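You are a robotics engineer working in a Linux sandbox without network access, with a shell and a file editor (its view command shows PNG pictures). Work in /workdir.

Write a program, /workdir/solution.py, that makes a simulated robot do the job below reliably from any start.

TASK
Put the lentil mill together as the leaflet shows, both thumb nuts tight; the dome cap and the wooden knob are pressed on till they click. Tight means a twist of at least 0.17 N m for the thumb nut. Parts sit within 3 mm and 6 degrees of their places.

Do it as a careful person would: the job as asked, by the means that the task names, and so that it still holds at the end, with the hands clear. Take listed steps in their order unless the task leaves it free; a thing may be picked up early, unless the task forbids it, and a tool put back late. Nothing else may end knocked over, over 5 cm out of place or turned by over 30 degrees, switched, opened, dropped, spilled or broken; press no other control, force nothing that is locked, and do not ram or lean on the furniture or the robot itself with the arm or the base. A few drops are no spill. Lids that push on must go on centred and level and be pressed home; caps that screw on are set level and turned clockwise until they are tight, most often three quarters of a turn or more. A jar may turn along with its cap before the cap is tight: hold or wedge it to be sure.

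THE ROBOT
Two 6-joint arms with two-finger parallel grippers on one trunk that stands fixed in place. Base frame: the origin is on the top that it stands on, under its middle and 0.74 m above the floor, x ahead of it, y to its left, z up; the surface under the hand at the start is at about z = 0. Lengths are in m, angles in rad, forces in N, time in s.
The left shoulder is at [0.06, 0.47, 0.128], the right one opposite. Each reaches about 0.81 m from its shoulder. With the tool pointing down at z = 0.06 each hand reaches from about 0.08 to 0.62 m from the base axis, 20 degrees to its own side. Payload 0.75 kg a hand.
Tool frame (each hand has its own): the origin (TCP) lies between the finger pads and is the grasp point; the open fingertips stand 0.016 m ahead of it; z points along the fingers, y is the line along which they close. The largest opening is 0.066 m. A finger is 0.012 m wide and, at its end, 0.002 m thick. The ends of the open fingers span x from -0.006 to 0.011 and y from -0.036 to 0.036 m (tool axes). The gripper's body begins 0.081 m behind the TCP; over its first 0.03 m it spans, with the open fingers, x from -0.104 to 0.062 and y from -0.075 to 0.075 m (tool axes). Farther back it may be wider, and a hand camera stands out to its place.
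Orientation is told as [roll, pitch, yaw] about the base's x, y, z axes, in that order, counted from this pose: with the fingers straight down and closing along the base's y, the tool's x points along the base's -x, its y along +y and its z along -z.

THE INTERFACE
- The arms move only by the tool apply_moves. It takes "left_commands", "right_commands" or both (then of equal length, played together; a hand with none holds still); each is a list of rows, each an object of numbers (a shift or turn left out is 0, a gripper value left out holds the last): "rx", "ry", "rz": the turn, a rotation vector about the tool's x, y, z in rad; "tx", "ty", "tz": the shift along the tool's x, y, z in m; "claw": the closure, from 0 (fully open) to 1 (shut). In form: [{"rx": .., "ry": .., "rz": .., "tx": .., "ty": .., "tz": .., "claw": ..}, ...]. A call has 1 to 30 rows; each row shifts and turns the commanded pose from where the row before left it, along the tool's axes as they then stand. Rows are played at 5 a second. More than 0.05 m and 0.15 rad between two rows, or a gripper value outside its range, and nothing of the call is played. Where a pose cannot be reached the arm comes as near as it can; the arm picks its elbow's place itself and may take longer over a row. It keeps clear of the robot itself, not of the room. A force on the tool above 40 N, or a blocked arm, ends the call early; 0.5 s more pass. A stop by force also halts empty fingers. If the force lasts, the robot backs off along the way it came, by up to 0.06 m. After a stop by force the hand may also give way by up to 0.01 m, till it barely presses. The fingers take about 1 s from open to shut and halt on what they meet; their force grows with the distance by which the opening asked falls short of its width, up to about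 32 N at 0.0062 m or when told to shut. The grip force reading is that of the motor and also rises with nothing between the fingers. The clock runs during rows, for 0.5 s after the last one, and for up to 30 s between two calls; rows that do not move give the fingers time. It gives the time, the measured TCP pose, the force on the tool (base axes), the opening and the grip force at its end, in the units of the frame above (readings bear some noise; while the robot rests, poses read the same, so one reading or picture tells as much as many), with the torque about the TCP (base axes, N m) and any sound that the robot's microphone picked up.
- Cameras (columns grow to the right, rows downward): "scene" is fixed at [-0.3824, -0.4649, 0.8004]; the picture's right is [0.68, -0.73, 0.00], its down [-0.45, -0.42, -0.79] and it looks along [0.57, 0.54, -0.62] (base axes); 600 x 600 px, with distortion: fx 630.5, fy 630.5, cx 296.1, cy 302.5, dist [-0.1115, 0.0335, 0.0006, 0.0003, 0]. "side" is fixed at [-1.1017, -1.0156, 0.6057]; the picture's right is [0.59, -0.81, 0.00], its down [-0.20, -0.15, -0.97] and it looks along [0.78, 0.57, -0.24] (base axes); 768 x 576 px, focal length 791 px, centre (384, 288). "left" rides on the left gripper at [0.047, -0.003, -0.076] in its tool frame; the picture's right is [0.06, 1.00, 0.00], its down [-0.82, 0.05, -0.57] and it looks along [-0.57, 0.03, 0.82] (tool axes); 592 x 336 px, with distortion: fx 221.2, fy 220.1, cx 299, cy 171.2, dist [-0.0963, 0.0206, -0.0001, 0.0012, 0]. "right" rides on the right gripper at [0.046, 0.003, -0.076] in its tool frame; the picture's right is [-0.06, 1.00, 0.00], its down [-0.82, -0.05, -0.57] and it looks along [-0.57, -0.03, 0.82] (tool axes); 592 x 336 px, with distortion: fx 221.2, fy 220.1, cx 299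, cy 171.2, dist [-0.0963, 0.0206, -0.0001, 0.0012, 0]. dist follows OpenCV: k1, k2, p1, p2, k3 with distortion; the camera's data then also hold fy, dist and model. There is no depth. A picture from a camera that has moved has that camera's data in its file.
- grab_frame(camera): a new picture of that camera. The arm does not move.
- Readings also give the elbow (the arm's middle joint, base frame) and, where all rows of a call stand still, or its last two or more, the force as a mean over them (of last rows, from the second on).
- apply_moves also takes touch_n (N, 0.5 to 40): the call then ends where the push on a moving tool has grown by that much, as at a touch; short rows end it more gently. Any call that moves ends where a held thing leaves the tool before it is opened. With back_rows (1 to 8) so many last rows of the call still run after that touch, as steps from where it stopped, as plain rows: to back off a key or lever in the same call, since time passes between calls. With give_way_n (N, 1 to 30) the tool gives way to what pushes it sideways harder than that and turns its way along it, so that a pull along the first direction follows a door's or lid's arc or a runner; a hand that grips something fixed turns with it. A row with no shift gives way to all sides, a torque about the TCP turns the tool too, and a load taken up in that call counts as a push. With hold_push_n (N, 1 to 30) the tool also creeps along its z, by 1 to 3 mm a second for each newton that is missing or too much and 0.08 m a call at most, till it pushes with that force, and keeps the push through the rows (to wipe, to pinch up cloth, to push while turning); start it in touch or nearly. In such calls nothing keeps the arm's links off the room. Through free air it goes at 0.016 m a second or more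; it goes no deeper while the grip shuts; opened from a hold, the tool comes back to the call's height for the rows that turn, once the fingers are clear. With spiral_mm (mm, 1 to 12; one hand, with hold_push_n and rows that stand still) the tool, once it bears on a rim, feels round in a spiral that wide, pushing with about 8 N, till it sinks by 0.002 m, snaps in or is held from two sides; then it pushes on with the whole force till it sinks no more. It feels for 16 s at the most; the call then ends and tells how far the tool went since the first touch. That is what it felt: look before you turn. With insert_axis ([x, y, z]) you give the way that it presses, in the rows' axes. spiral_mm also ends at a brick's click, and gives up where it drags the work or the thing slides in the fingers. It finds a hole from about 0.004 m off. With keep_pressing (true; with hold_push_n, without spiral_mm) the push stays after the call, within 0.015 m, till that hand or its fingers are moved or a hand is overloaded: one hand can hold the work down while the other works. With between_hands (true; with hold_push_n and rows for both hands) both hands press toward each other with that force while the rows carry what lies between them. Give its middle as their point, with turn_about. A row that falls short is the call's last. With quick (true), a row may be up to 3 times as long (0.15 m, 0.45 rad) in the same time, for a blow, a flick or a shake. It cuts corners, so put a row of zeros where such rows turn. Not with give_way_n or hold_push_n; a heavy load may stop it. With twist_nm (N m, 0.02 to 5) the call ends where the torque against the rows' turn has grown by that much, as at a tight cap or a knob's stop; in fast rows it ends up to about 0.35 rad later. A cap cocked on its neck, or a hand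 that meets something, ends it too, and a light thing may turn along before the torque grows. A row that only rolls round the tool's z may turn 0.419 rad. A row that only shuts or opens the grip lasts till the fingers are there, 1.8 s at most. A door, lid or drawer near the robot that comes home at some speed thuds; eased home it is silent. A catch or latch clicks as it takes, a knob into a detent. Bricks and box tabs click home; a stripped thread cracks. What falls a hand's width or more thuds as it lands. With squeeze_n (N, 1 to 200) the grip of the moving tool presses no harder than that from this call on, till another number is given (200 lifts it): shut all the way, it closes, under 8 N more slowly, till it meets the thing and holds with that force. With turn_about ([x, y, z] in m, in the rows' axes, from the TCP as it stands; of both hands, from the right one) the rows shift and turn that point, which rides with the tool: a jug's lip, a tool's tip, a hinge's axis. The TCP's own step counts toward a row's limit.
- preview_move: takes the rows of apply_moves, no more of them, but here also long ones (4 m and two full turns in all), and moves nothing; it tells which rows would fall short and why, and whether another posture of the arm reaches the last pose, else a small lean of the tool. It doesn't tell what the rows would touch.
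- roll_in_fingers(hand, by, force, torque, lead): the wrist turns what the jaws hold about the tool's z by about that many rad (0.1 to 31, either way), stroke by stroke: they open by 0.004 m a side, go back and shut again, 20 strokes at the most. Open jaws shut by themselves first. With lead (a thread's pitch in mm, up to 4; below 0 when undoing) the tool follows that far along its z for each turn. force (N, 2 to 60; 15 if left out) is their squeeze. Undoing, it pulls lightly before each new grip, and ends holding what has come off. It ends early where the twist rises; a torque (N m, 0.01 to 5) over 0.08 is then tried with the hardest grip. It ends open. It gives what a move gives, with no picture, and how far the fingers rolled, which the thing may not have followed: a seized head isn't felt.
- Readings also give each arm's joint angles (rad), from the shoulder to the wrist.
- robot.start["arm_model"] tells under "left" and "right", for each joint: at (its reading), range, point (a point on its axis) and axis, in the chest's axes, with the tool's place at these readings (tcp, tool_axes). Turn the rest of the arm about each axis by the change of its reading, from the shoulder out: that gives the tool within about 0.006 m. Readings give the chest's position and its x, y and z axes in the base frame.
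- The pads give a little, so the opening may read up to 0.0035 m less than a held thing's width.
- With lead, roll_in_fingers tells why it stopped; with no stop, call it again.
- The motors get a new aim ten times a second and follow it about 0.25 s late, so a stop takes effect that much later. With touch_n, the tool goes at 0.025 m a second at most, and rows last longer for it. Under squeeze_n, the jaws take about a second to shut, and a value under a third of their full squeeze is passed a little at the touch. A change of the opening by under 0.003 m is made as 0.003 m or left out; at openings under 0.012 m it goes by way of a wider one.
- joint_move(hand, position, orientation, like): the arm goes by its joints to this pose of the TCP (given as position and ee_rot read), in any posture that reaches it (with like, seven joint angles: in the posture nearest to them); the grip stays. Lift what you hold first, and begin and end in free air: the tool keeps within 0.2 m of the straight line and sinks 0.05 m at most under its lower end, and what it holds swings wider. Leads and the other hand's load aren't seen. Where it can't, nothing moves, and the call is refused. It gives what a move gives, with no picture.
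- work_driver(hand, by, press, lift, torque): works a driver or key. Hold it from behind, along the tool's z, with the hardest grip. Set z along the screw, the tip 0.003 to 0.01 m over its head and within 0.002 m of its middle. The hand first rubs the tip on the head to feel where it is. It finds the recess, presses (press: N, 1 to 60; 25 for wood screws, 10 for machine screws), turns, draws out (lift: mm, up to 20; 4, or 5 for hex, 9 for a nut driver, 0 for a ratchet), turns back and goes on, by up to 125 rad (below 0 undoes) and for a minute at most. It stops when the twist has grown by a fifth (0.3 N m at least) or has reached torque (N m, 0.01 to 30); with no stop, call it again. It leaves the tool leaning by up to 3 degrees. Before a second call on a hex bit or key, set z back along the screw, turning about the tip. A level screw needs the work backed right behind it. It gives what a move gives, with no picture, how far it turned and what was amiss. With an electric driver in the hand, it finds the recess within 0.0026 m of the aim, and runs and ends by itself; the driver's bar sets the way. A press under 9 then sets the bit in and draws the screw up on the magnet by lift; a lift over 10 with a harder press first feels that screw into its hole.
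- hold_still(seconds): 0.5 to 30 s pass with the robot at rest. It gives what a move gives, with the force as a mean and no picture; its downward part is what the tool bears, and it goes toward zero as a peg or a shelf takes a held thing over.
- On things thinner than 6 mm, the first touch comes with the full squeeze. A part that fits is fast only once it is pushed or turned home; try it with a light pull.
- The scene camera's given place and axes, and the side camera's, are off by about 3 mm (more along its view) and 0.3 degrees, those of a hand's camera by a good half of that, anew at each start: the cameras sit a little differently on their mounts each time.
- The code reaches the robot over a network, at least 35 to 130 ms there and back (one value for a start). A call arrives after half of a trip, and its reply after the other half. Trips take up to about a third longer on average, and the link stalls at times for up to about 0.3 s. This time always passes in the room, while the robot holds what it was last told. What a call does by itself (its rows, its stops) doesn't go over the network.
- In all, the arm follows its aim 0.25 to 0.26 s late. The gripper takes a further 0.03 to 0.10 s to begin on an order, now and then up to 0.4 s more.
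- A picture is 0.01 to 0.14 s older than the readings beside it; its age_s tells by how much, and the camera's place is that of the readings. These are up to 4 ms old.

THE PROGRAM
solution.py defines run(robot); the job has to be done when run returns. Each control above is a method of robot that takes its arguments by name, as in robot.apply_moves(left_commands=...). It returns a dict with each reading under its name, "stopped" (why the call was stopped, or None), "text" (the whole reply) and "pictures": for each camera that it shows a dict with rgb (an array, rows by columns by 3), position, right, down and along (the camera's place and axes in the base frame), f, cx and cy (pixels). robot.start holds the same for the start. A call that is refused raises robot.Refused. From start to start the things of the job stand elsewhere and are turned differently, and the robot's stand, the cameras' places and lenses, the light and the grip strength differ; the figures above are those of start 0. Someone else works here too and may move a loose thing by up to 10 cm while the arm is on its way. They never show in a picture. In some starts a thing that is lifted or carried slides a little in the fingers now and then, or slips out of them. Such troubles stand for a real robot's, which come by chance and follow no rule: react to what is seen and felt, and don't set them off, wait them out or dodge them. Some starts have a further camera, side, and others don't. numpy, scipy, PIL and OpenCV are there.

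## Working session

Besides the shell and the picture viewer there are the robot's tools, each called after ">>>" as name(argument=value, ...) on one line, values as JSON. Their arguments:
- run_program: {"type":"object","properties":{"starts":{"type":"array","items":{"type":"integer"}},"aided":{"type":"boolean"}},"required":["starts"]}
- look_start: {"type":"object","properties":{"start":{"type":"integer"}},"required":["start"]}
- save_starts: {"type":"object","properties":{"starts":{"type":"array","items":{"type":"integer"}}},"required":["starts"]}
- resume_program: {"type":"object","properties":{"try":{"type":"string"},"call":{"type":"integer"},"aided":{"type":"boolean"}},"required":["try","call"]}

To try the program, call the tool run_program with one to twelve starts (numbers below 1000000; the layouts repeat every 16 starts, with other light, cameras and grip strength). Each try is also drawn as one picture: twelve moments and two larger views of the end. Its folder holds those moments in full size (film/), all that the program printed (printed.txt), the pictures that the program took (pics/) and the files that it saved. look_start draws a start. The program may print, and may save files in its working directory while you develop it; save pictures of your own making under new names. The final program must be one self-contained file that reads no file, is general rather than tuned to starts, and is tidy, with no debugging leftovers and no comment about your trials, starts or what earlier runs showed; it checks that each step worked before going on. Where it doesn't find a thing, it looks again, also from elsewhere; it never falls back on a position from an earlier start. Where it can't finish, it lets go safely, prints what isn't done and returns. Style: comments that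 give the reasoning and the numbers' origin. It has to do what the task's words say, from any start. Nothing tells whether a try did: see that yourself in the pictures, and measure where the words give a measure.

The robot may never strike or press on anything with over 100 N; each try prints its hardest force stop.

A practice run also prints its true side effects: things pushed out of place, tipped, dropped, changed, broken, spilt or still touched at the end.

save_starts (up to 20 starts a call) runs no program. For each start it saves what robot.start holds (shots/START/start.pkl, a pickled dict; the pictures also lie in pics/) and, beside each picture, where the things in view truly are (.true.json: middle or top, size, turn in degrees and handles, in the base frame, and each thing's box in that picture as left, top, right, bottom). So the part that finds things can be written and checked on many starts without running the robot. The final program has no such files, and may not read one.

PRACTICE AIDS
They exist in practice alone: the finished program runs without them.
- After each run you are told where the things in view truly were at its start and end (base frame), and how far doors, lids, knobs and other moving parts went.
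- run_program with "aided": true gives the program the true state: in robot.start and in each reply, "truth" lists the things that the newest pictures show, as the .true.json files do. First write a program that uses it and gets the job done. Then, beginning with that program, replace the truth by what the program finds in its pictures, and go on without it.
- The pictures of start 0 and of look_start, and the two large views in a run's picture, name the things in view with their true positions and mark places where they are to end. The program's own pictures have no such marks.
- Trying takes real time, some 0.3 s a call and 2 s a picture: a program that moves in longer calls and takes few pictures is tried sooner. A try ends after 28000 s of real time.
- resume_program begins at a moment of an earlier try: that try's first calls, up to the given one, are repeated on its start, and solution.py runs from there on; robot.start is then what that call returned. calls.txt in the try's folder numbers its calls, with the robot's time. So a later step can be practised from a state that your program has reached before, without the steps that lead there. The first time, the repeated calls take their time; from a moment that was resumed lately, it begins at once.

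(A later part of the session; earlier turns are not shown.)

```bash
cd /workdir && ls && wc src/*.py && cat build.sh
```

```text
bias.py
big.py
build.sh
dev.py
devlog.py
droop.py
e1.py
e2.py
e3.py
e4.py
e5.py
e6.py
e7.py
e8.py
embed.py
fake.py
fing1.py
fr1.py
fr2.py
k_fit.py
kin0.py
lib0.py
lib1.py
lib2.py
m_fit.py
m_fit2.py
m_try.py
mill_all.py
mill_xy.py
noise.py
pics
pm.py
r1.py
rep.py
runs
shots
show.sh
sim.py
solution.py
src
start0
t1.py
t2.py
t3.py
t4.py
t5.py
t6.py
t7.py
tab.py
tmp
vw.py
  253  1551 10825 src/a_geom.py
  150  1060  7613 src/b_models.py
  246  1626 12528 src/c_vision.py
   83   475  3746 src/d_kin.py
   84   539  4208 src/e_rig.py
  232  1513 12223 src/f_arm.py
  168  1126  8498 src/g_plan.py
  167  1082  8971 src/h_find.py
   95   564  5020 src/i_hand.py
  415  2564 21702 src/j_job.py
 1893 12100 95334 total
#!/bin/sh
cat src/[a-y]_*.py devlog.py $1 > solution.py
```

```bash
cd /workdir && cat src/a_geom.py src/b_models.py
```

```text
import numpy as np
import cv2
from scipy.optimize import linear_sum_assignment
from scipy.spatial import ConvexHull, cKDTree
from scipy.spatial.transform import Rotation

MM = 0.001
UP = np.array([0.0, 0.0, 1.0])


# ----------------------------------------------------------------------------
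# Poses: 4 x 4 matrices, lengths in m
# ----------------------------------------------------------------------------

def turn(vector):
    return cv2.Rodrigues(np.asarray(vector, float).reshape(3, 1))[0]


def turn_vector(R):
    sine = np.array([R[2, 1] - R[1, 2], R[0, 2] - R[2, 0], R[1, 0] - R[0, 1]]) / 2
    size, cosine = np.sqrt(sine @ sine), (np.trace(R) - 1) / 2
    return sine * np.arctan2(size, cosine) / (size + 1e-300) if cosine > -0.9 else Rotation.from_matrix(R).as_rotvec()


def frame(position=(0, 0, 0), R=None, yaw=0.0):
    T = np.eye(4)
    T[:3, :3] = turn([0, 0, yaw]) if R is None else R
    T[:3, 3] = position
    return T


def inverse(T):
    return frame(-T[:3, :3].T @ T[:3, 3], T[:3, :3].T)


def apply(T, points):
    return np.asarray(points) @ T[:3, :3].T + T[:3, 3]


def nudge(T, step):
    """T shifted by step[:3] and turned about its own origin by step[3:], in the parent's axes."""
    return frame(T[:3, 3] + step[:3], turn(step[3:6]) @ T[:3, :3])


def gap(A, B):
    """The step for which nudge(B, step) is A."""
    return np.r_[A[:3, 3] - B[:3, 3], turn_vector(A[:3, :3] @ B[:3, :3].T)]


def yaw_of(T):
    return np.arctan2(T[1, 0] - T[0, 1], T[0, 0] + T[1, 1])


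def lean_of(T):
    return np.arccos(np.clip(T[2, 2], -1, 1))


def wrap(angle, period=2 * np.pi):
    return (angle + period / 2) % period - period / 2


def unit(v):
    v = np.asarray(v, float)
    return v / (np.linalg.norm(v, axis=-1, keepdims=True) + 1e-12)


# ----------------------------------------------------------------------------
# Shapes: each gives points on its visible edges and tells what it hides.
# They are written in mm and kept in m.
# ----------------------------------------------------------------------------

def line_points(a, b, pitch):
    a, b = np.array(a, float), np.array(b, float)
    n = max(1, int(np.linalg.norm(b - a) / pitch + 0.37))
    s = (np.arange(n)[:, None] + 0.5) / n
    return (a + s * (b - a)) * MM, np.tile(unit(b - a), (n, 1))


class Wire:
    """Edges that hide nothing: the rim of a hole, a label."""

    def __init__(self, points, closed=True, pitch=1.5):
        ends = list(points[1:]) + ([points[0]] if closed else [])
        pieces = [line_points(a, b, pitch) for a, b in zip(points, ends)]
        self.points, self.tangents = (np.vstack(x) for x in zip(*pieces))

    def edges(self, eye):
        return self.points, self.tangents

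    def hides(self, points, eye):
        return np.zeros(len(points), bool)


class Block(Wire):
    """A box from corner low to corner high.

    skip names faces (as '-z') whose edges do not show. What lies within bore
    of the z axis stands in a well, and is not hidden by the box.
    """

    def __init__(self, low, high, pitch=3.0, skip=(), bore=0.0):
        self.low, self.high, self.bore = np.array(low) * MM, np.array(high) * MM, bore * MM
        pieces = []
        for k in range(3):
            i, j = (k + 1) % 3, (k + 2) % 3
            for si, sj in ((0, 0), (0, 1), (1, 0), (1, 1)):
                if '-+'[si] + 'xyz'[i] in skip or '-+'[sj] + 'xyz'[j] in skip:
                    continue
                a = np.zeros(3)
                a[i], a[j], a[k] = (low, high)[si][i], (low, high)[sj][j], low[k]
                b = a.copy()
                b[k] = high[k]
                pieces.append(line_points(a, b, pitch))
        pieces.append((np.zeros((0, 3)), np.zeros((0, 3))))
        self.points, self.tangents = (np.vstack(x) for x in zip(*pieces))

    def hides(self, points, eye):
        ray = eye - points + 1e-12
        a, b = (self.low + 0.1 * MM - points) / ray, (self.high - 0.1 * MM - points) / ray
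        enter, leave = np.minimum(a, b).max(1), np.maximum(a, b).min(1)
        return (leave > np.maximum(enter, 0)) & (enter < 1) & (np.hypot(*points.T[:2]) >= self.bore)


class Lathe:
    """A body of revolution about z from a profile of (radius, z) corners.

    rims lists the corners that always show as circles (all, if None); the others
    show only as outlines. slot cuts away |y| < slot. place moves the whole body.
    """

    def __init__(self, profile, rims=None, pitch=1.5, slot=0.0, place=None):
        profile = np.array(profile, float)
        self.slot, self.place = slot * MM, np.eye(4) if place is None else place
        points, tangents, faces = [np.zeros((0, 3))], [np.zeros((0, 3))], [np.zeros((0, 2, 3))]
        for i, (r, z) in enumerate(profile):
            sharp = rims is None or i in rims
            if r > 0 and (sharp or 0 < i < len(profile) - 1):
                n = max(12, 4 * int(np.pi * r / pitch / 2 + 0.37))
                a = (np.arange(n) + 0.5) * 2 * np.pi / n
                a = a[np.abs(r * np.sin(a)) >= slot]
                points.append(np.c_[r * np.cos(a), r * np.sin(a), z + 0 * a] * MM)
                tangents.append(np.c_[-np.sin(a), np.cos(a), 0 * a])
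                # The normals of the two faces that meet there; opposed ones make it show from everywhere.
                slopes = [(1, 0), (-1, 0)] if sharp else np.diff(profile[i - 1:i + 2], axis=0)
                faces.append(np.stack([np.c_[dz * np.cos(a), dz * np.sin(a), -dr + 0 * a] for dr, dz in slopes], 1))
        self.points, self.tangents, self.faces = np.vstack(points), np.vstack(tangents), np.vstack(faces)
        self.a, self.b = profile[:-1] * MM, profile[1:] * MM
        # Outline points ride on the walls that rise; each has its radius, height and slope.
        walls = [np.zeros((0, 3))]
        for a, b in zip(profile[:-1], profile[1:]):
            if b[1] - a[1] > 0.2:
                n = max(1, int(np.linalg.norm(b - a) / pitch + 0.37))
                s = (np.arange(n)[:, None] + 0.5) / n
                walls.append(np.c_[(a + s * (b - a)) * MM, np.full(n, (b[0] - a[0]) / (b[1] - a[1]))])
        self.walls = np.vstack(walls)

    def edges(self, eye):
        eye = apply(inverse(self.place), eye)
        r, z, slope = self.walls.T
        cosine = (r + slope * (eye[2] - z)) / (np.hypot(eye[0], eye[1]) + 1e-9)
        facing = np.einsum('nij,nj->ni', self.faces, eye - self.points)
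        points, tangents = [self.points], [self.tangents * (facing.prod(1) <= 0)[:, None]]
        for side in (-1, 1):
            a = np.arctan2(eye[1], eye[0]) + side * np.arccos(np.clip(cosine, -1, 1))
            # A wall seen from within its cone has no outline: such points go onto the axis with no tangent.
            real = (np.abs(cosine) < 1)[:, None]
            points.append(np.c_[r * np.cos(a), r * np.sin(a), z] * np.where(real, 1, [0, 0, 1]))
            tangents.append(unit(np.c_[slope * np.cos(a), slope * np.sin(a), 1 + 0 * a]) * real)
        return apply(self.place, np.vstack(points)), np.vstack(tangents) @ self.place[:3, :3].T

    def hides(self, points, eye):
        back = inverse(self.place)
        points = apply(back, points)
        ray = unit(apply(back, eye) - points)
        x, y, z = points.T[:, :, None]
        dx, dy, dz = ray.T[:, :, None]
        (r0, z0), (r1, z1) = self.a.T, self.b.T
        flat = np.abs(z1 - z0) < 1e-7
        slope = (r1 - r0) / np.where(flat, 1, z1 - z0)
        radius = r0 + slope * (z - z0)
        A = dx * dx + dy * dy - (slope * dz) ** 2 + 1e-12
        B = x * dx + y * dy - radius * slope * dz
        square = B * B - A * (x * x + y * y - radius * radius)
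        root = np.sqrt(np.maximum(square, 0))
        hidden = np.zeros(len(points), bool)
        for s in ((-B - root) / A, (-B + root) / A):
            s = np.where(flat, (z0 - z) / (dz + 1e-12), s)
            rr, zz = np.hypot(x + s * dx, y + s * dy), z + s * dz
            on = np.where(flat, (rr - r0) * (rr - r1) < 0, (square > 0) & ((zz - z0) * (zz - z1) < 0))
            hidden |= (on & (s > 0.4 * MM) & (np.abs(y + s * dy) >= self.slot)).any(1)
        return hidden


class Plate(Wire):
    """A flat bar along x, from bar[0] to bar[1] and bar[2] to either side, with discs (x, radius) on it."""

    def __init__(self, bar, discs, low, high, pitch=1.5, bore=0.0):
        self.bar, self.discs, self.bore = np.array(bar) * MM, np.array(discs) * MM, bore * MM
        self.low, self.high = low * MM, high * MM
        shapes = [Wire([(bar[i], side * bar[2], z) for i, side in ((0, -1), (1, -1), (1, 1), (0, 1))], pitch=pitch)
                  for z in (low, high)]
        for x, radius in discs:
            shapes.append(Lathe([(radius, low), (radius, high)], pitch=pitch))
            shapes[-1].points += (x * MM, 0, 0)
        self.points, self.tangents = np.vstack([s.points for s in shapes]), np.vstack([s.tangents for s in shapes])

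    def covers(self, points, margin):
        x, y = points[..., 0], points[..., 1]
        inside = (x > self.bar[0] + margin) & (x < self.bar[1] - margin) & (np.abs(y) < self.bar[2] - margin)
        for centre, radius in self.discs:
            inside |= np.hypot(x - centre, y) < radius - margin
        return inside

    def edges(self, eye):
        return self.points, self.tangents * ~self.covers(self.points, 0.05 * MM)[:, None]

    def hides(self, points, eye):
        ray = eye - points
        levels = np.linspace(self.low, self.high, 5)[1:, None]
        s = (levels - points[:, 2]) / (ray[:, 2] + 1e-12)
        crossed = (self.covers(points + s[..., None] * ray, 0.05 * MM) & (s > 1e-4) & (s < 1)).any(0)
        return crossed & (np.hypot(*points.T[:2]) >= self.bore)


class Model:
    """A rigid thing made of shapes."""

    def __init__(self, *shapes):
        self.shapes = shapes

    def edges(self, eye):
        return tuple(np.vstack(x) for x in zip(*(s.edges(eye) for s in self.shapes)))

    def hides(self, points, eye):
        hidden = np.zeros(len(points), bool)
        for shape in self.shapes:
            hidden[~hidden] = shape.hides(points[~hidden], eye)
        return hidden

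    def cloud(self):
        """Points some 4 mm apart on all edges and outlines, to keep the hands clear of."""
        points = np.vstack([self.edges(np.array(eye, float))[0] for eye in ((9, 0, 0), (0, 9, 0), (6, 6, 0), (6, -6, 0))])
        return points[np.unique(np.round(points / (4 * MM)), axis=0, return_index=True)[1]]


def square(half, z):
    return [(half, half, z), (-half, half, z), (-half, -half, z), (half, -half, z)]


def lattice(x, y, z, pitch=0.012):
    """Points that fill a box; each of x, y, z is a value or a (low, high) pair, in m."""
    spans = [np.linspace(np.min(s), np.max(s), 1 + int(np.ceil(np.ptp(s) / pitch))) for s in (x, y, z)]
    return np.stack(np.meshgrid(*spans), -1).reshape(-1, 3)


# ----------------------------------------------------------------------------
# The mill and its parts, in mm as measured in close pictures. Each frame has z
# up from the thing's foot. The mill's x runs from the drawer's side to the
# back, its y along the two studs.
# ----------------------------------------------------------------------------

PLINTH = 8.0           # also the floor of the drawer's opening
DECK = 66.0            # top of the wooden body
FRONT = -52.0
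STUD_Y = 70.0
POST_TOP = DECK + 20   # the hopper's ears lie here
STUD_TOP = DECK + 34.8
BEARING = DECK - 10    # the spindle's shoulder stands here
BLOCK_TOP = 17.0       # and here in its wooden block
CRANK_LENGTH = 64.0


def mill_model():
    shapes = [
        Block((FRONT, -85, PLINTH), (-FRONT, 85, DECK), skip=('-z',), bore=20),
        Block((-61.5, -97.3, 0), (61.5, 97.3, PLINTH), skip=('+z',), pitch=6),
        Lathe([(41.9, DECK), (17.8, DECK), (17.8, DECK - 20)], rims=[0, 1], pitch=2.5),
        Lathe([(33, DECK), (33, DECK + 8), (26, DECK + 8), (26, DECK)], rims=[1, 2], slot=5, pitch=2.5),
        Lathe([(9, BEARING), (5.3, BEARING)]),
        Wire([(FRONT - 0.3, y, DECK + z) for y, z in ((22.2, -16.4), (22.2, -3.9), (-22.2, -3.9), (-22.2, -16.4))],
             pitch=2.5),
        Wire([(FRONT, y, z) for y, z in ((31, PLINTH), (31, 41.8), (-31, 41.8), (-31, PLINTH))], False, 2.5)]
    for side in (-1, 1):
        shapes.append(Lathe([(10.8, DECK), (8.8, DECK + 4), (8.9, POST_TOP + 0.2), (3, POST_TOP + 0.2), (3, STUD_TOP),
                             (0, STUD_TOP)], rims=[0, 2, 4], place=frame((0, side * STUD_Y * MM, 0))))
        shapes += [Wire([(end * 32.6, side * 5, DECK + 8), (end * 25.6, side * 5, DECK + 8)], False)
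                   for end in (-1, 1)]
    return Model(*shapes)


def drawer_model():
    """Origin behind the front plate; x runs toward the back."""
    return Model(
        Block((0, -28.1, 0), (87.2, -23.9, 31.8), skip=('+y', '-x', '+x')),
        Block((0, 23.9, 0), (87.2, 28.1, 31.8), skip=('-y', '-x', '+x')),
        Block((83, -28.1, 0), (87.2, 28.1, 31.8), skip=('-x',)),
        Wire([(3.8, -23.9, 31.8), (83, -23.9, 31.8), (83, 23.9, 31.8), (3.8, 23.9, 31.8)], pitch=3),
        Block((-5.6, -32.7, 0), (0, 32.7, 37.7)),
        Lathe([(4.5, 5.6), (4.5, 15.1), (8.4, 15.1), (8.4, 22.5), (0, 22.5)], rims=[2, 3],
              place=frame((0, 0, 19 * MM), turn((0, -np.pi / 2, 0)))))


def spindle_model():
    """Origin under its shoulder; a 12 mm journal reaches below that."""
    return Model(
        Lathe([(8, 0), (8, 10), (0, 10)], rims=[0, 1], pitch=1),
        Block((-5, -5, 10), (5, 5, 25.9), 1),
        Lathe([(5, 25.9), (5, 76.3), (0, 76.3)], rims=[1]),
        Block((-3.5, -3.5, 76.3), (3.5, 3.5, 86.7), 1),
        Lathe([(2.3, 88.2), (2.3, 95.5), (1.8, 96), (0, 96)], rims=[0, 2], pitch=0.8))


def hopper_model():
    """The ears lie along x, the hub's two spokes along y."""
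    ears = (-STUD_Y, STUD_Y)
    return Model(
        Lathe([(22.5, 3.5), (22.2, 12), (36.1, 36), (33.9, 36), (19.5, 12), (18.9, 3.5), (18.9, 0)],
              rims=[0, 2, 3, 5], pitch=2),
        Plate((*ears, 8.9), [(-STUD_Y, 12.1), (0, 27), (STUD_Y, 12.1)], 0, 3.5, 2, bore=19.4),
        Lathe([(9.6, 26.2), (9.6, 36), (5.4, 36), (5.4, 26.2)], rims=[0, 1, 2]),
        *[Lathe([(3.35, 3.5), (3.35, 0)], rims=[0], place=frame((x * MM, 0, 0))) for x in ears],
        *[Block((-2.5, y, 31), (2.5, y + 20.4, 34.5), 2, skip=('-y', '+y')) for y in (-30, 9.6)])


def ring_model():
    """The lugs lie along x."""
    return Model(Lathe([(23.9, 0), (23.9, 19.9), (18.9, 19.9), (15.7, 0)]),
                 Block((23.9, -4, 0), (31, 4, 6.8), 1.2, skip=('-x',)),
                 Block((-31, -4, 0), (-23.9, 4, 6.8), 1.2, skip=('+x',)))


def crank_model():
    """Origin in the square hole; x runs toward the pin."""
    return Model(Plate((0, CRANK_LENGTH, 5.5), [(0, 10.5), (CRANK_LENGTH, 8.9)], 6, 11.5),
                 Lathe([(10.5, 0), (10.5, 11.4)], rims=[0]),
                 Wire(square(3.72, 11.5), pitch=1),
                 Lathe([(3.4, 0), (3.4, 11.5), (3.4, 24), (2.3, 25), (0, 25)], rims=[0, 1, 3], pitch=1,
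                       place=frame((CRANK_LENGTH * MM, 0, 0))))


def tube_model(outer, inner, height):
    return Model(Lathe([(outer, 0), (outer, height), (inner, height), (inner, 0)], rims=[0, 1, 2], pitch=1))


MILL = mill_model()
MILL_BOX = Block((-58, -92, 0), (58, 92, DECK + 8))
LEAFLET_SIZE = (154, 211, 261)   # a board that leans back; its upper corner from the middle of its lower edge
LEAFLET = Model(Wire(np.array(LEAFLET_SIZE) * [(0, -1, 0), (0, 1, 0), (1, 1, 1), (1, -1, 1)], pitch=6))
BLOCK = Model(Lathe([(27, -BLOCK_TOP), (27, 0), (0, 0)], rims=[0, 1], pitch=2))


class Kind:
    """A sort of part, and how it is held.

    fold is the order of its symmetry about z (0: round). The pads close on hold,
    across width, with the fingertips no lower than floor. spins lists the hand's
    headings in the part's frame, where only some will do. rest is the height of
    its frame where it lies about.
    """

    def __init__(self, name, model, fold, hold, width, floor, spins=None, rest=0.0):
        self.name, self.model, self.fold, self.spins = name, model, fold, spins
        self.hold, self.width, self.floor, self.rest = np.array(hold) * MM, width * MM, floor * MM, rest * MM
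        self.cloud = model.cloud()
        self.height = self.cloud[:, 2].max()

    def turns(self, step=np.pi / 12):
        """The turns about z that leave it looking the same."""
        return np.arange(0, 2 * np.pi - 1e-6, 2 * np.pi / self.fold if self.fold else step)


DRAWER = Kind('flour drawer', drawer_model(), 1, (21, 0, 20), 56.2, 10, (0, np.pi))
SPINDLE = Kind('spindle', spindle_model(), 4, (0, 0, 58), 10, 40, rest=BLOCK_TOP)
CONE = Kind('cone burr', Model(Lathe([(14, 0), (14, 10), (10.2, 20), (0, 20)], rims=[0, 2]),
                               Wire(square(5.2, 20), pitch=1)), 4, (0, 0, 8), 28.3, 2.5)
RING = Kind('ring burr', ring_model(), 2, (0, 0, 15), 47.8, 10)
HOPPER = Kind('hopper', hopper_model(), 2, (0, 0, 30), 19.2, 24, (np.pi / 2, -np.pi / 2))
NUT = Kind('thumb nut', Model(Lathe([(8.2, 0), (8.2, 5), (11.7, 5), (11.7, 15), (3.1, 15), (3.1, 0)],
                                    rims=[0, 2, 3, 4], pitch=1)), 0, (0, 0, 15), 23.7, 8)
COLLAR = Kind('spacer collar', tube_model(10.55, 5.15, 9.8), 0, (0, 0, 7), 21, 2)
CRANK = Kind('mill crank', crank_model(), 1, (22, 0, 8), 11, 2.5, (0, np.pi))
CAP = Kind('dome cap', Model(Lathe([(8.5, 0), (8.5, 8.6), (8, 10.4), (6.8, 12.8), (3.8, 14.5), (0, 15)],
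                                   rims=[0], pitch=0.7)), 0, (0, 0, 6), 17, 2)
KNOB = Kind('wooden knob', Model(Lathe([(8.2, 0), (10.2, 6.4), (13.1, 14.7), (13.4, 21.6), (12, 23.7), (8, 29.2),
                                        (0, 29.2)], rims=[0, 5], pitch=1)), 0, (0, 0, 18), 26.6, 11)


def seat(x, y, z, yaw=0.0):
    return frame(np.array([x, y, z]) * MM, yaw=yaw)


# The leaflet's steps, with each part's place in the mill's frame. The crank points at the right-hand stud.
STEPS = [(DRAWER, seat(FRONT, 0, PLINTH)),
         (SPINDLE, seat(0, 0, BEARING)),
         (CONE, seat(0, 0, DECK)),
         (RING, seat(0, 0, DECK)),
         (HOPPER, seat(0, 0, POST_TOP, np.pi / 2)),
         (NUT, seat(0, STUD_Y, POST_TOP + 3.5)),
         (NUT, seat(0, -STUD_Y, POST_TOP + 3.5)),
         (COLLAR, seat(0, 0, POST_TOP + 36)),
         (CRANK, seat(0, 0, BEARING + 76.3, -np.pi / 2)),
         (CAP, seat(0, 0, BEARING + 88)),
         (KNOB, seat(0, -CRANK_LENGTH, BEARING + 88, -np.pi / 2))]
```

```bash
cd /workdir && cat src/c_vision.py src/d_kin.py src/e_rig.py
```

```text
# ----------------------------------------------------------------------------
# Pictures, and fitting a model's edges to them
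# ----------------------------------------------------------------------------

# Two convex hulls (blade, knuckle) that cover a finger as its camera sees it:
# mm in the tool's frame, y counted outward from the finger's inner face.
FINGER_HULLS = ([(8, -0.5, 17), (-4, 0.5, 13.6), (-26.6, 6.9, -59.7), (14.5, 3, -55), (18, 32, -44), (-14, 35, -58)],
                [(24, 8, -44), (25.4, 32, -45), (-2, 51, -51), (8, 34, -72), (-15, 10, -66)])


def edge_directions(image, free, scale=1.0):
    """Edge strength (0 to 1) times the cosine and sine of twice the edge normal's angle.

    scale is the picture's pixels per pixel of image.
    """
    gx, gy = (cv2.Sobel(image, cv2.CV_32F, *d, scale=0.125) for d in ((1, 0), (0, 1)))
    xx, yy, xy = (gx * gx).sum(2), (gy * gy).sum(2), (gx * gy).sum(2)
    floor = (scale * (2.5 + 0.045 * np.linalg.norm(image, axis=2))) ** 2
    field = np.dstack([xx - yy, 2 * xy]) * (free / (xx + yy + floor))[..., None]
    return cv2.GaussianBlur(field.astype(np.float32), (0, 0), 0.8)


def stencil_of(pixels, normals):
    """Edge points as a template for edge_directions, and the pixel of its corner."""
    nx, ny = normals.T
    cells = np.round(pixels).astype(int)
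    low, size = cells.min(0), np.ptp(cells, axis=0) + 1
    stencil = np.zeros((size[1], size[0], 2), np.float32)
    np.add.at(stencil, tuple((cells - low).T[::-1]), np.c_[nx * nx - ny * ny, 2 * nx * ny] / len(cells))
    return stencil, low


class Shot:
    """One picture. pose is the camera's believed pose in the base frame."""

    def __init__(self, picture):
        self.rgb = picture['rgb']
        self.image = cv2.GaussianBlur(self.rgb.astype(np.float32), (0, 0), 0.6)
        self.focal = np.array([picture['f'], picture.get('fy', picture['f'])], float)
        self.centre = np.array([picture['cx'], picture['cy']], float)
        self.dist = np.array(picture.get('dist', np.zeros(5)), float)
        u, _, v = np.linalg.svd(np.array([picture['right'], picture['down'], picture['along']], float).T)
        self.pose = frame(picture['position'], u @ v)
        self.free = np.ones(self.rgb.shape[:2], bool)
        self.field = None

    def project(self, points):
        """Pixels of points given in the camera's frame."""
        depth = np.maximum(points[..., 2], 0.01)
        x, y = points[..., 0] / depth, points[..., 1] / depth
        k1, k2, p1, p2 = self.dist[:4]
        r2 = x * x + y * y
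        k = 1 + np.minimum(r2, 4) * (k1 + k2 * np.minimum(r2, 4))
        return np.stack([x * k + 2 * p1 * x * y + p2 * (r2 + 2 * x * x),
                         y * k + 2 * p2 * x * y + p1 * (r2 + 2 * y * y)], -1) * self.focal + self.centre

    def shows(self, pixels, margin=3):
        height, width = self.free.shape
        u, v = pixels[..., 0], pixels[..., 1]
        inside = (u > margin) & (u < width - 1 - margin) & (v > margin) & (v < height - 1 - margin)
        return inside & self.free[np.clip(v + 0.5, 0, height - 1).astype(int),
                                  np.clip(u + 0.5, 0, width - 1).astype(int)]

    def mask_fingers(self, tool, opening):
        """Marks what the fingers cover; tool is the tool's pose in the camera's frame."""
        covered = np.zeros(self.free.shape, np.uint8)
        s = np.linspace(0, 1, 5)[:, None, None]
        for side in (-1, 1):
            for hull in FINGER_HULLS:
                corners = np.array(hull) * [MM, side * MM, MM] + [0, side * opening / 2, 0]
                i, j = np.triu_indices(len(corners), 1)
                pixels = self.project(apply(tool, (corners[i] * s + corners[j] * (1 - s)).reshape(-1, 3)))
                cv2.fillConvexPoly(covered, cv2.convexHull(np.round(pixels).astype(np.int32)), 1)
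        self.free = cv2.dilate(covered, np.ones((5, 5), np.uint8)) == 0

    def directions(self):
        if self.field is None:
            self.field = edge_directions(self.image, self.free)
        return self.field

    def sample(self, pixels):
        pixels = pixels.astype(np.float32)
        return cv2.remap(self.image, pixels[..., 0], pixels[..., 1], cv2.INTER_LINEAR,
                         borderMode=cv2.BORDER_REPLICATE)


class Outline:
    """The edge points of a model that a shot should show, with the model at pose in the camera's frame."""

    def __init__(self, shot, model, pose, others=()):
        self.shot = shot
        eye = inverse(pose)[:3, 3]
        points, tangents = model.edges(eye)
        seen = apply(pose, points)
        pixels = shot.project(seen)
        along = shot.project(seen + tangents @ pose[:3, :3].T * 0.1 * MM) - pixels
        full = 0.1 * MM * shot.focal[0] / np.maximum(seen[:, 2], 0.01)
        keep = (seen[:, 2] > 0.02) & shot.shows(pixels) & (np.linalg.norm(along, axis=1) > 0.2 * full)
        keep[keep] = ~model.hides(points[keep], eye)
        for other, place in others:
            back = inverse(place)
            keep[keep] = ~other.hides(apply(back, seen[keep]), back[:3, 3])
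        self.index = np.flatnonzero(keep)
        self.points, self.pixels = points[keep], pixels[keep]
        self.along = unit(along[keep])
        self.normals = self.along[:, ::-1] * [1, -1]

    def measure(self, reach):
        """Steps in brightness or colour across each edge point, within reach px: offsets and strengths."""
        s = np.arange(-reach - 1.0, reach + 1.01, 0.5)
        line = self.pixels[:, None] + s[:, None] * self.normals[:, None]
        profile = sum(self.shot.sample(line + k * self.along[:, None]) for k in (-1.2, 0, 1.2)) / 3
        step = np.linalg.norm(profile[:, 2:] - profile[:, :-2], axis=2)
        a, b, c = step[:, :-2], step[:, 1:-1], step[:, 2:]
        peak = (b > a) & (b >= c) & self.shot.shows(line[:, 2:-2], 1)
        offsets = s[2:-2] + 0.25 * (a - c) / np.minimum(a - 2 * b + c, -1e-6) * peak
        # Grain and wood figure both grow with brightness, so a step counts relative to it.
        strength = b / (2.5 + 0.045 * np.linalg.norm(profile[:, 2:-2], axis=2)) * peak
        return offsets, strength

    def match(self, reach):
        """For each point the likeliest edge: its offset in px and a weight from 0 to 1."""
        offsets, strength = self.measure(reach)
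        trust = strength ** 2 / (strength ** 2 + 1.0)
        best = (trust * np.exp(-1.0 * (offsets / reach) ** 2)).argmax(1)
        rows = np.arange(len(best))
        return offsets[rows, best], trust[rows, best]

    def slide(self, reach):
        """How well the points lie on like-directed edges, for every shift of up to reach px."""
        field = cv2.copyMakeBorder(self.shot.directions(), reach, reach, reach, reach, cv2.BORDER_CONSTANT)
        stencil, (u, v) = stencil_of(self.pixels, self.normals)
        patch = field[v:v + stencil.shape[0] + 2 * reach, u:u + stencil.shape[1] + 2 * reach]
        return cv2.matchTemplate(patch, stencil, cv2.TM_CCORR)


def pose_rows(outline, pose):
    """How far each edge point moves across its edge (px) with nudge(pose, step)."""
    arms = outline.points @ pose[:3, :3].T
    seen = arms + pose[:3, 3]
    base = outline.shot.project(seen)
    shift = np.stack([((outline.shot.project(seen + 1e-5 * e) - base) * outline.normals).sum(1)
                      for e in np.eye(3)], 1) / 1e-5
    return np.hstack([shift, np.cross(arms, shift)])


def belief(shot, shift, spin, axes=None):
    """Prior information for a pose in the camera's frame, from its spread along the base's (or other) axes."""
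    spread = np.r_[np.broadcast_to(shift, 3), np.broadcast_to(spin, 3)]
    B = np.kron(np.eye(2), shot.pose[:3, :3] if axes is None else axes)
    return B.T @ np.diag(spread ** -2.0) @ B


class Sight:
    """A model fitted to a shot, starting from pose (camera's frame) and drawn toward prior by info.

    score is the share of the expected edges that the picture bears out.
    """

    def __init__(self, shot, model, pose, info, prior=None, others=(), reaches=(4, 3, 2, 2)):
        prior = pose if prior is None else prior
        self.shot, self.model, self.score, self.count = shot, model, 0.0, 0
        self.pose, self.info, self.pull = pose, np.zeros((6, 6)), np.zeros(6)
        for reach in reaches:
            outline = Outline(shot, model, self.pose, others)
            if len(outline.points) < 12:
                self.score = 0.0
                return
            offsets, trust = outline.match(reach)
            J, step = pose_rows(outline, self.pose), np.zeros(6)
            # Edges scatter by 0.25 px, but neighbours err alike: each counts as good to 1 px only.
            for width in (reach, reach / 2, reach / 3):
                weight = trust / (1 + ((offsets - J @ step) / width) ** 2) ** 2
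                self.info = J.T @ (J * weight[:, None])
                step = np.linalg.solve(self.info + info, J.T @ (weight * offsets) - info @ gap(self.pose, prior))
            self.pose = nudge(self.pose, step)
            left = offsets - J @ step
            self.pull = J.T @ (weight * left)
            self.score, self.count = float(np.mean(trust * np.exp(-(left / 0.7) ** 2))), len(left)

    @property
    def place(self):
        return self.shot.pose @ self.pose


WIDE = (8, 6, 4, 3, 2, 2)   # px; for a large thing whose size in the picture is unsure


def seek(shot, model, guesses, info, reach, others=(), tries=2, reaches=(4, 3, 2, 2)):
    """Slides each guess (base frame) over the shot by up to reach px, and fits the best few."""
    found = []
    for guess in guesses:
        pose = inverse(shot.pose) @ guess
        outline = Outline(shot, model, pose, others)
        if len(outline.points) >= 12:
            scores = outline.slide(reach)
            row, column = np.unravel_index(scores.argmax(), scores.shape)
            found.append((scores[row, column], outline, pose, np.array([column, row]) - reach))
    sights = []
    for _, outline, pose, shift in sorted(found, key=lambda f: -f[0])[:tries]:
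        J = pose_rows(outline, pose)
        step = np.linalg.solve(J.T @ J + info, J.T @ (outline.normals @ shift))
        sights.append(Sight(shot, model, nudge(pose, step), info, pose, others, reaches))
    return max(sights, key=lambda s: s.score, default=None)


class TopView:
    """The table in a shot, drawn as from straight above, 1 mm to the pixel, for finding flat outlines."""

    LEVEL = 0.015   # the height that is drawn true

    def __init__(self, shot, radius=0.3):
        self.eye = shot.pose[:3, 3]
        steps = np.arange(-radius, radius, MM)
        x, y = np.meshgrid(self.eye[0] + steps, self.eye[1] + steps)
        seen = apply(inverse(shot.pose), np.dstack([x, y, np.full(x.shape, self.LEVEL)]))
        pixels, scale = shot.project(seen), shot.focal[0] * MM / np.linalg.norm(seen, axis=2)
        free = shot.shows(pixels) & (seen[..., 2] > 0.02)
        left, top, width, height = cv2.boundingRect(free.astype(np.uint8))
        crop = np.s_[top:top + height, left:left + width]
        self.corner = np.array([x[0, left], y[top, 0]])
        self.field = edge_directions(shot.sample(pixels[crop]), free[crop], scale[crop].clip(max=1.2))

    def peaks(self, points, tangents, yaws, count):
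        """The count best (score, x, y, yaw) for a level outline, given in its part's frame but at its true height."""
        grown = (self.eye[2] - self.LEVEL) / (self.eye[2] - points[:, 2].mean())
        margin = int(np.hypot(*points.T[:2]).max() * grown / MM) + 2
        field = cv2.copyMakeBorder(self.field, margin, margin, margin, margin, cv2.BORDER_CONSTANT)
        height, width = self.field.shape[:2]
        best, heading = np.zeros((2, height, width), np.float32)
        for yaw in yaws:
            R = turn((0, 0, yaw))
            stencil, low = stencil_of((points @ R.T)[:, :2] * grown / MM, np.cross(tangents @ R.T, UP)[:, :2])
            u, v = low + margin
            scores = cv2.matchTemplate(field[v:v + height + len(stencil) - 1, u:u + width + stencil.shape[1] - 1],
                                       stencil, cv2.TM_CCORR)
            heading[scores > best] = yaw
            best = np.maximum(best, scores)
        found = []
        for _ in range(count):
            _, score, _, (u, v) = cv2.minMaxLoc(best)
            at = self.eye[:2] + (self.corner + np.array([u, v]) * MM - self.eye[:2]) / grown
            found.append((score, *at, heading[v, u]))
            cv2.circle(best, (u, v), margin, 0, -1)
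        return found

# ----------------------------------------------------------------------------
# Arm kinematics
# ----------------------------------------------------------------------------

HAND_DOWN = np.diag([-1.0, 1.0, -1.0])
JOINTS = [0, 1, 3, 4, 5, 6]  # the readings list a seventh, fixed joint


def hand_axes(yaw=0.0, pitch=0.0, roll=0.0):
    return turn((0, 0, yaw)) @ turn((0, pitch, 0)) @ turn((roll, 0, 0)) @ HAND_DOWN


class Chain:
    """Forward and inverse kinematics from the robot's own arm model."""

    def __init__(self, start, side):
        model = start['arm_model'][side]
        chest = frame(start['chest position'], np.array(start['chest axes'], float).T)
        self.at = np.array(model['at'], float)[JOINTS]
        self.range = np.array(model['range'], float)[JOINTS]
        self.axes = unit(np.array(model['axis'], float)[JOINTS]) @ chest[:3, :3].T
        self.pivots = apply(chest, np.array(model['point'], float)[JOINTS])
        u, _, v = np.linalg.svd(np.array(model['tool_axes'], float).T)
        self.tool = chest @ frame(model['tcp'], u @ v)
        self.shoulder = self.pivots[1]
        self.senses = np.where([1, 0, 0, 1, 0, 1], np.sign(self.axes[0, 2]), 1)   # the arms mirror each other

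    def links(self, q):
        """The tool's pose, and each joint's axis and pivot."""
        R, p = np.eye(3), np.zeros(3)
        axes, pivots = np.empty((6, 3)), np.empty((6, 3))
        for i in range(6):
            axes[i], pivots[i] = R @ self.axes[i], R @ self.pivots[i] + p
            R = R @ turn(self.axes[i] * (q[i] - self.at[i]))
            p = pivots[i] - R @ self.pivots[i]
        return frame(p, R) @ self.tool, axes, pivots

    def forward(self, q):
        return self.links(q)[0]

    def jacobian(self, q):
        T, axes, pivots = self.links(q)
        return T, np.vstack([np.cross(axes, T[:3, 3] - pivots).T, axes.T])

    def outline(self, goal, wrist=1):
        """Joint angles for the pose goal in closed form, elbow up and the wrist bent down (1) or up (-1), or None.

        The lengths are those of the arm model: the elbow lies 0.3 m up and 0.0595 m ahead of the
        shoulder, the wrist 0.3 m from the elbow and the TCP 0.1997 m from the wrist.
        """
        upper, bend, fore = np.hypot(0.3, 0.0595), np.arctan2(0.0595, 0.3), 0.3
        x, y, z = goal[:3, 3] - 0.1997 * goal[:3, 2] - self.shoulder
        cosine = (x * x + y * y + z * z - upper ** 2 - fore ** 2) / (2 * upper * fore)
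        if abs(cosine) >= 1:
            return None
        bearing, fold = np.arctan2(y, x), np.arccos(cosine)
        shoulder = np.arctan2(np.hypot(x, y), z) - np.arctan2(fore * np.sin(fold), upper + fore * cosine) - bend
        M = turn((0, -shoulder - fold - bend, 0)) @ turn((0, 0, -bearing)) @ goal[:3, :3]
        return self.senses * np.array([bearing, shoulder, fold + bend, np.arctan2(*(wrist * M[1::-1, 2])),
                                       wrist * np.arccos(np.clip(M[2, 2], -1, 1)),
                                       np.arctan2(wrist * M[2, 1], -wrist * M[2, 0])])

    def solve(self, goal, q):
        """Joint angles near q for the pose goal, or None."""
        q = np.array(q, float)
        for _ in range(40):
            T, J = self.jacobian(q)
            error = gap(goal, T)
            if np.abs(error).max() < 2e-6:
                return q
            step = np.linalg.solve(J.T @ J + 1e-6 * np.eye(6), J.T @ error)
            q += step * min(1.0, 0.4 / np.abs(step).max())
        return None


def read_pose(reply, side):
    roll, pitch, yaw = reply[side + '_ee_rot']
    return frame(reply[side + '_position'], hand_axes(yaw, pitch, roll))


def read_joints(reply, side):
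    return np.array(reply[side + '_joint angles'], float)[JOINTS]

# ----------------------------------------------------------------------------
# Calibration: the mill is screwed down, so it serves as the yardstick for the
# joints' zero errors, their sag and the seat of each hand's camera.
# ----------------------------------------------------------------------------

SIDES = ('left', 'right')


class Rig:
    """True poses from joint readings, and the mill's pose, refined with each sight of the mill."""

    # Per arm: 6 zero errors (told as 2 to 6 degrees in all), sag of shoulder, elbow
    # and wrist (rad per N m), the camera's shift and turn. Then the mill's x, y, z, yaw.
    ARM_SPREAD = np.r_[np.radians([1.5, 1, 1, 3, 1.5, 3]), 0.001, 0.002, 0.01, [2 * MM] * 3, np.radians([0.2] * 3)]
    SPREAD = np.r_[ARM_SPREAD, ARM_SPREAD, 0.006, 0.006, 0.0003, 0.01]

    def __init__(self, start):
        self.chains = {side: Chain(start, side) for side in SIDES}
        self.mounts = {side: inverse(self.chains[side].tool) @ Shot(start['pictures'][side]).pose for side in SIDES}
        self.x = np.zeros(len(self.SPREAD))
        self.mill_guess = None
        self.sights = []

    def errors(self, side):
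        return self.x[15 * SIDES.index(side):][:15]

    @property
    def mill(self):
        return nudge(self.mill_guess, np.r_[self.x[30:33], 0, 0, self.x[33]])

    def sag_rows(self, side, q):
        """Each joint's turn per unit of the three sags, under the weights of a light arm's links."""
        T, axes, pivots = self.chains[side].links(q)
        centres = [(pivots[1] + pivots[2]) / 2, (pivots[2] + pivots[4]) / 2, 0.6 * pivots[4] + 0.4 * T[:3, 3]]
        rows = np.zeros((6, 3))
        for joint, link in ((1, 0), (2, 1), (3, 2), (4, 2)):
            lever = (np.array(centres[link:]) - pivots[joint]).sum(0)
            rows[joint, link] = 7.0 * (lever[0] * axes[joint][1] - lever[1] * axes[joint][0])
        return rows

    def offsets(self, side, q):
        errors = self.errors(side)
        return errors[:6] + self.sag_rows(side, q) @ errors[6:9]

    def tool(self, side, q):
        return self.chains[side].forward(q + self.offsets(side, q))

    def mount(self, side):
        return nudge(self.mounts[side], self.errors(side)[9:])

    def place(self, shot):
        """Gives a hand camera's shot its true pose by the present calibration."""
        shot.tool = self.tool(shot.side, shot.q)
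        shot.pose = shot.tool @ self.mount(shot.side)
        shot.mask_fingers(inverse(self.mount(shot.side)), shot.opening)

    def learn(self, sight):
        shot = sight.shot
        # A single posture strays from the model by about 0.15 mm and 0.05 degrees.
        stray = np.diag(np.r_[[0.15 * MM] * 3, np.radians([0.05] * 3)] ** 2)
        info = np.linalg.solve(np.eye(6) + sight.info @ stray, sight.info)
        self.sights.append((shot.side, shot.q, self.sag_rows(shot.side, shot.q), sight.pose, info))
        for rounds in range(4 if len(self.sights) < 12 else 2):
            H, g = np.diag(self.SPREAD ** -2.0), -self.x / self.SPREAD ** 2
            for side, q, sag, seen, info in self.sights:
                miss, J = self.compare(side, q, sag, seen)
                weight = 1 / (1 + miss @ info @ miss / 30) if rounds else 1 / (1 + miss @ info @ miss / 30) ** 0.5
                H += weight * J.T @ info @ J
                g += weight * J.T @ info @ miss
            self.x += np.linalg.solve(H, g)

    def compare(self, side, q, sag, seen):
        """The mill as seen less the mill as expected (camera's frame), and how the latter moves with x."""
        errors, mill = self.errors(side), self.mill
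        tool, axes, pivots = self.chains[side].links(q + errors[:6] + sag @ errors[6:9])
        camera = tool @ self.mount(side)
        origin, R = mill[:3, 3], tool[:3, :3]
        joints = np.vstack([np.cross(axes, origin - pivots).T, axes.T])
        J = np.zeros((6, len(self.x)))
        J[:, 15 * SIDES.index(side):][:, :15] = -np.hstack([
            joints, joints @ sag, np.vstack([R, 0 * R]), np.vstack([np.cross(R.T, origin - camera[:3, 3]).T, R])])
        J[[0, 1, 2, 5], [30, 31, 32, 33]] = 1
        return gap(seen, inverse(camera) @ mill), np.kron(np.eye(2), camera[:3, :3].T) @ J
```

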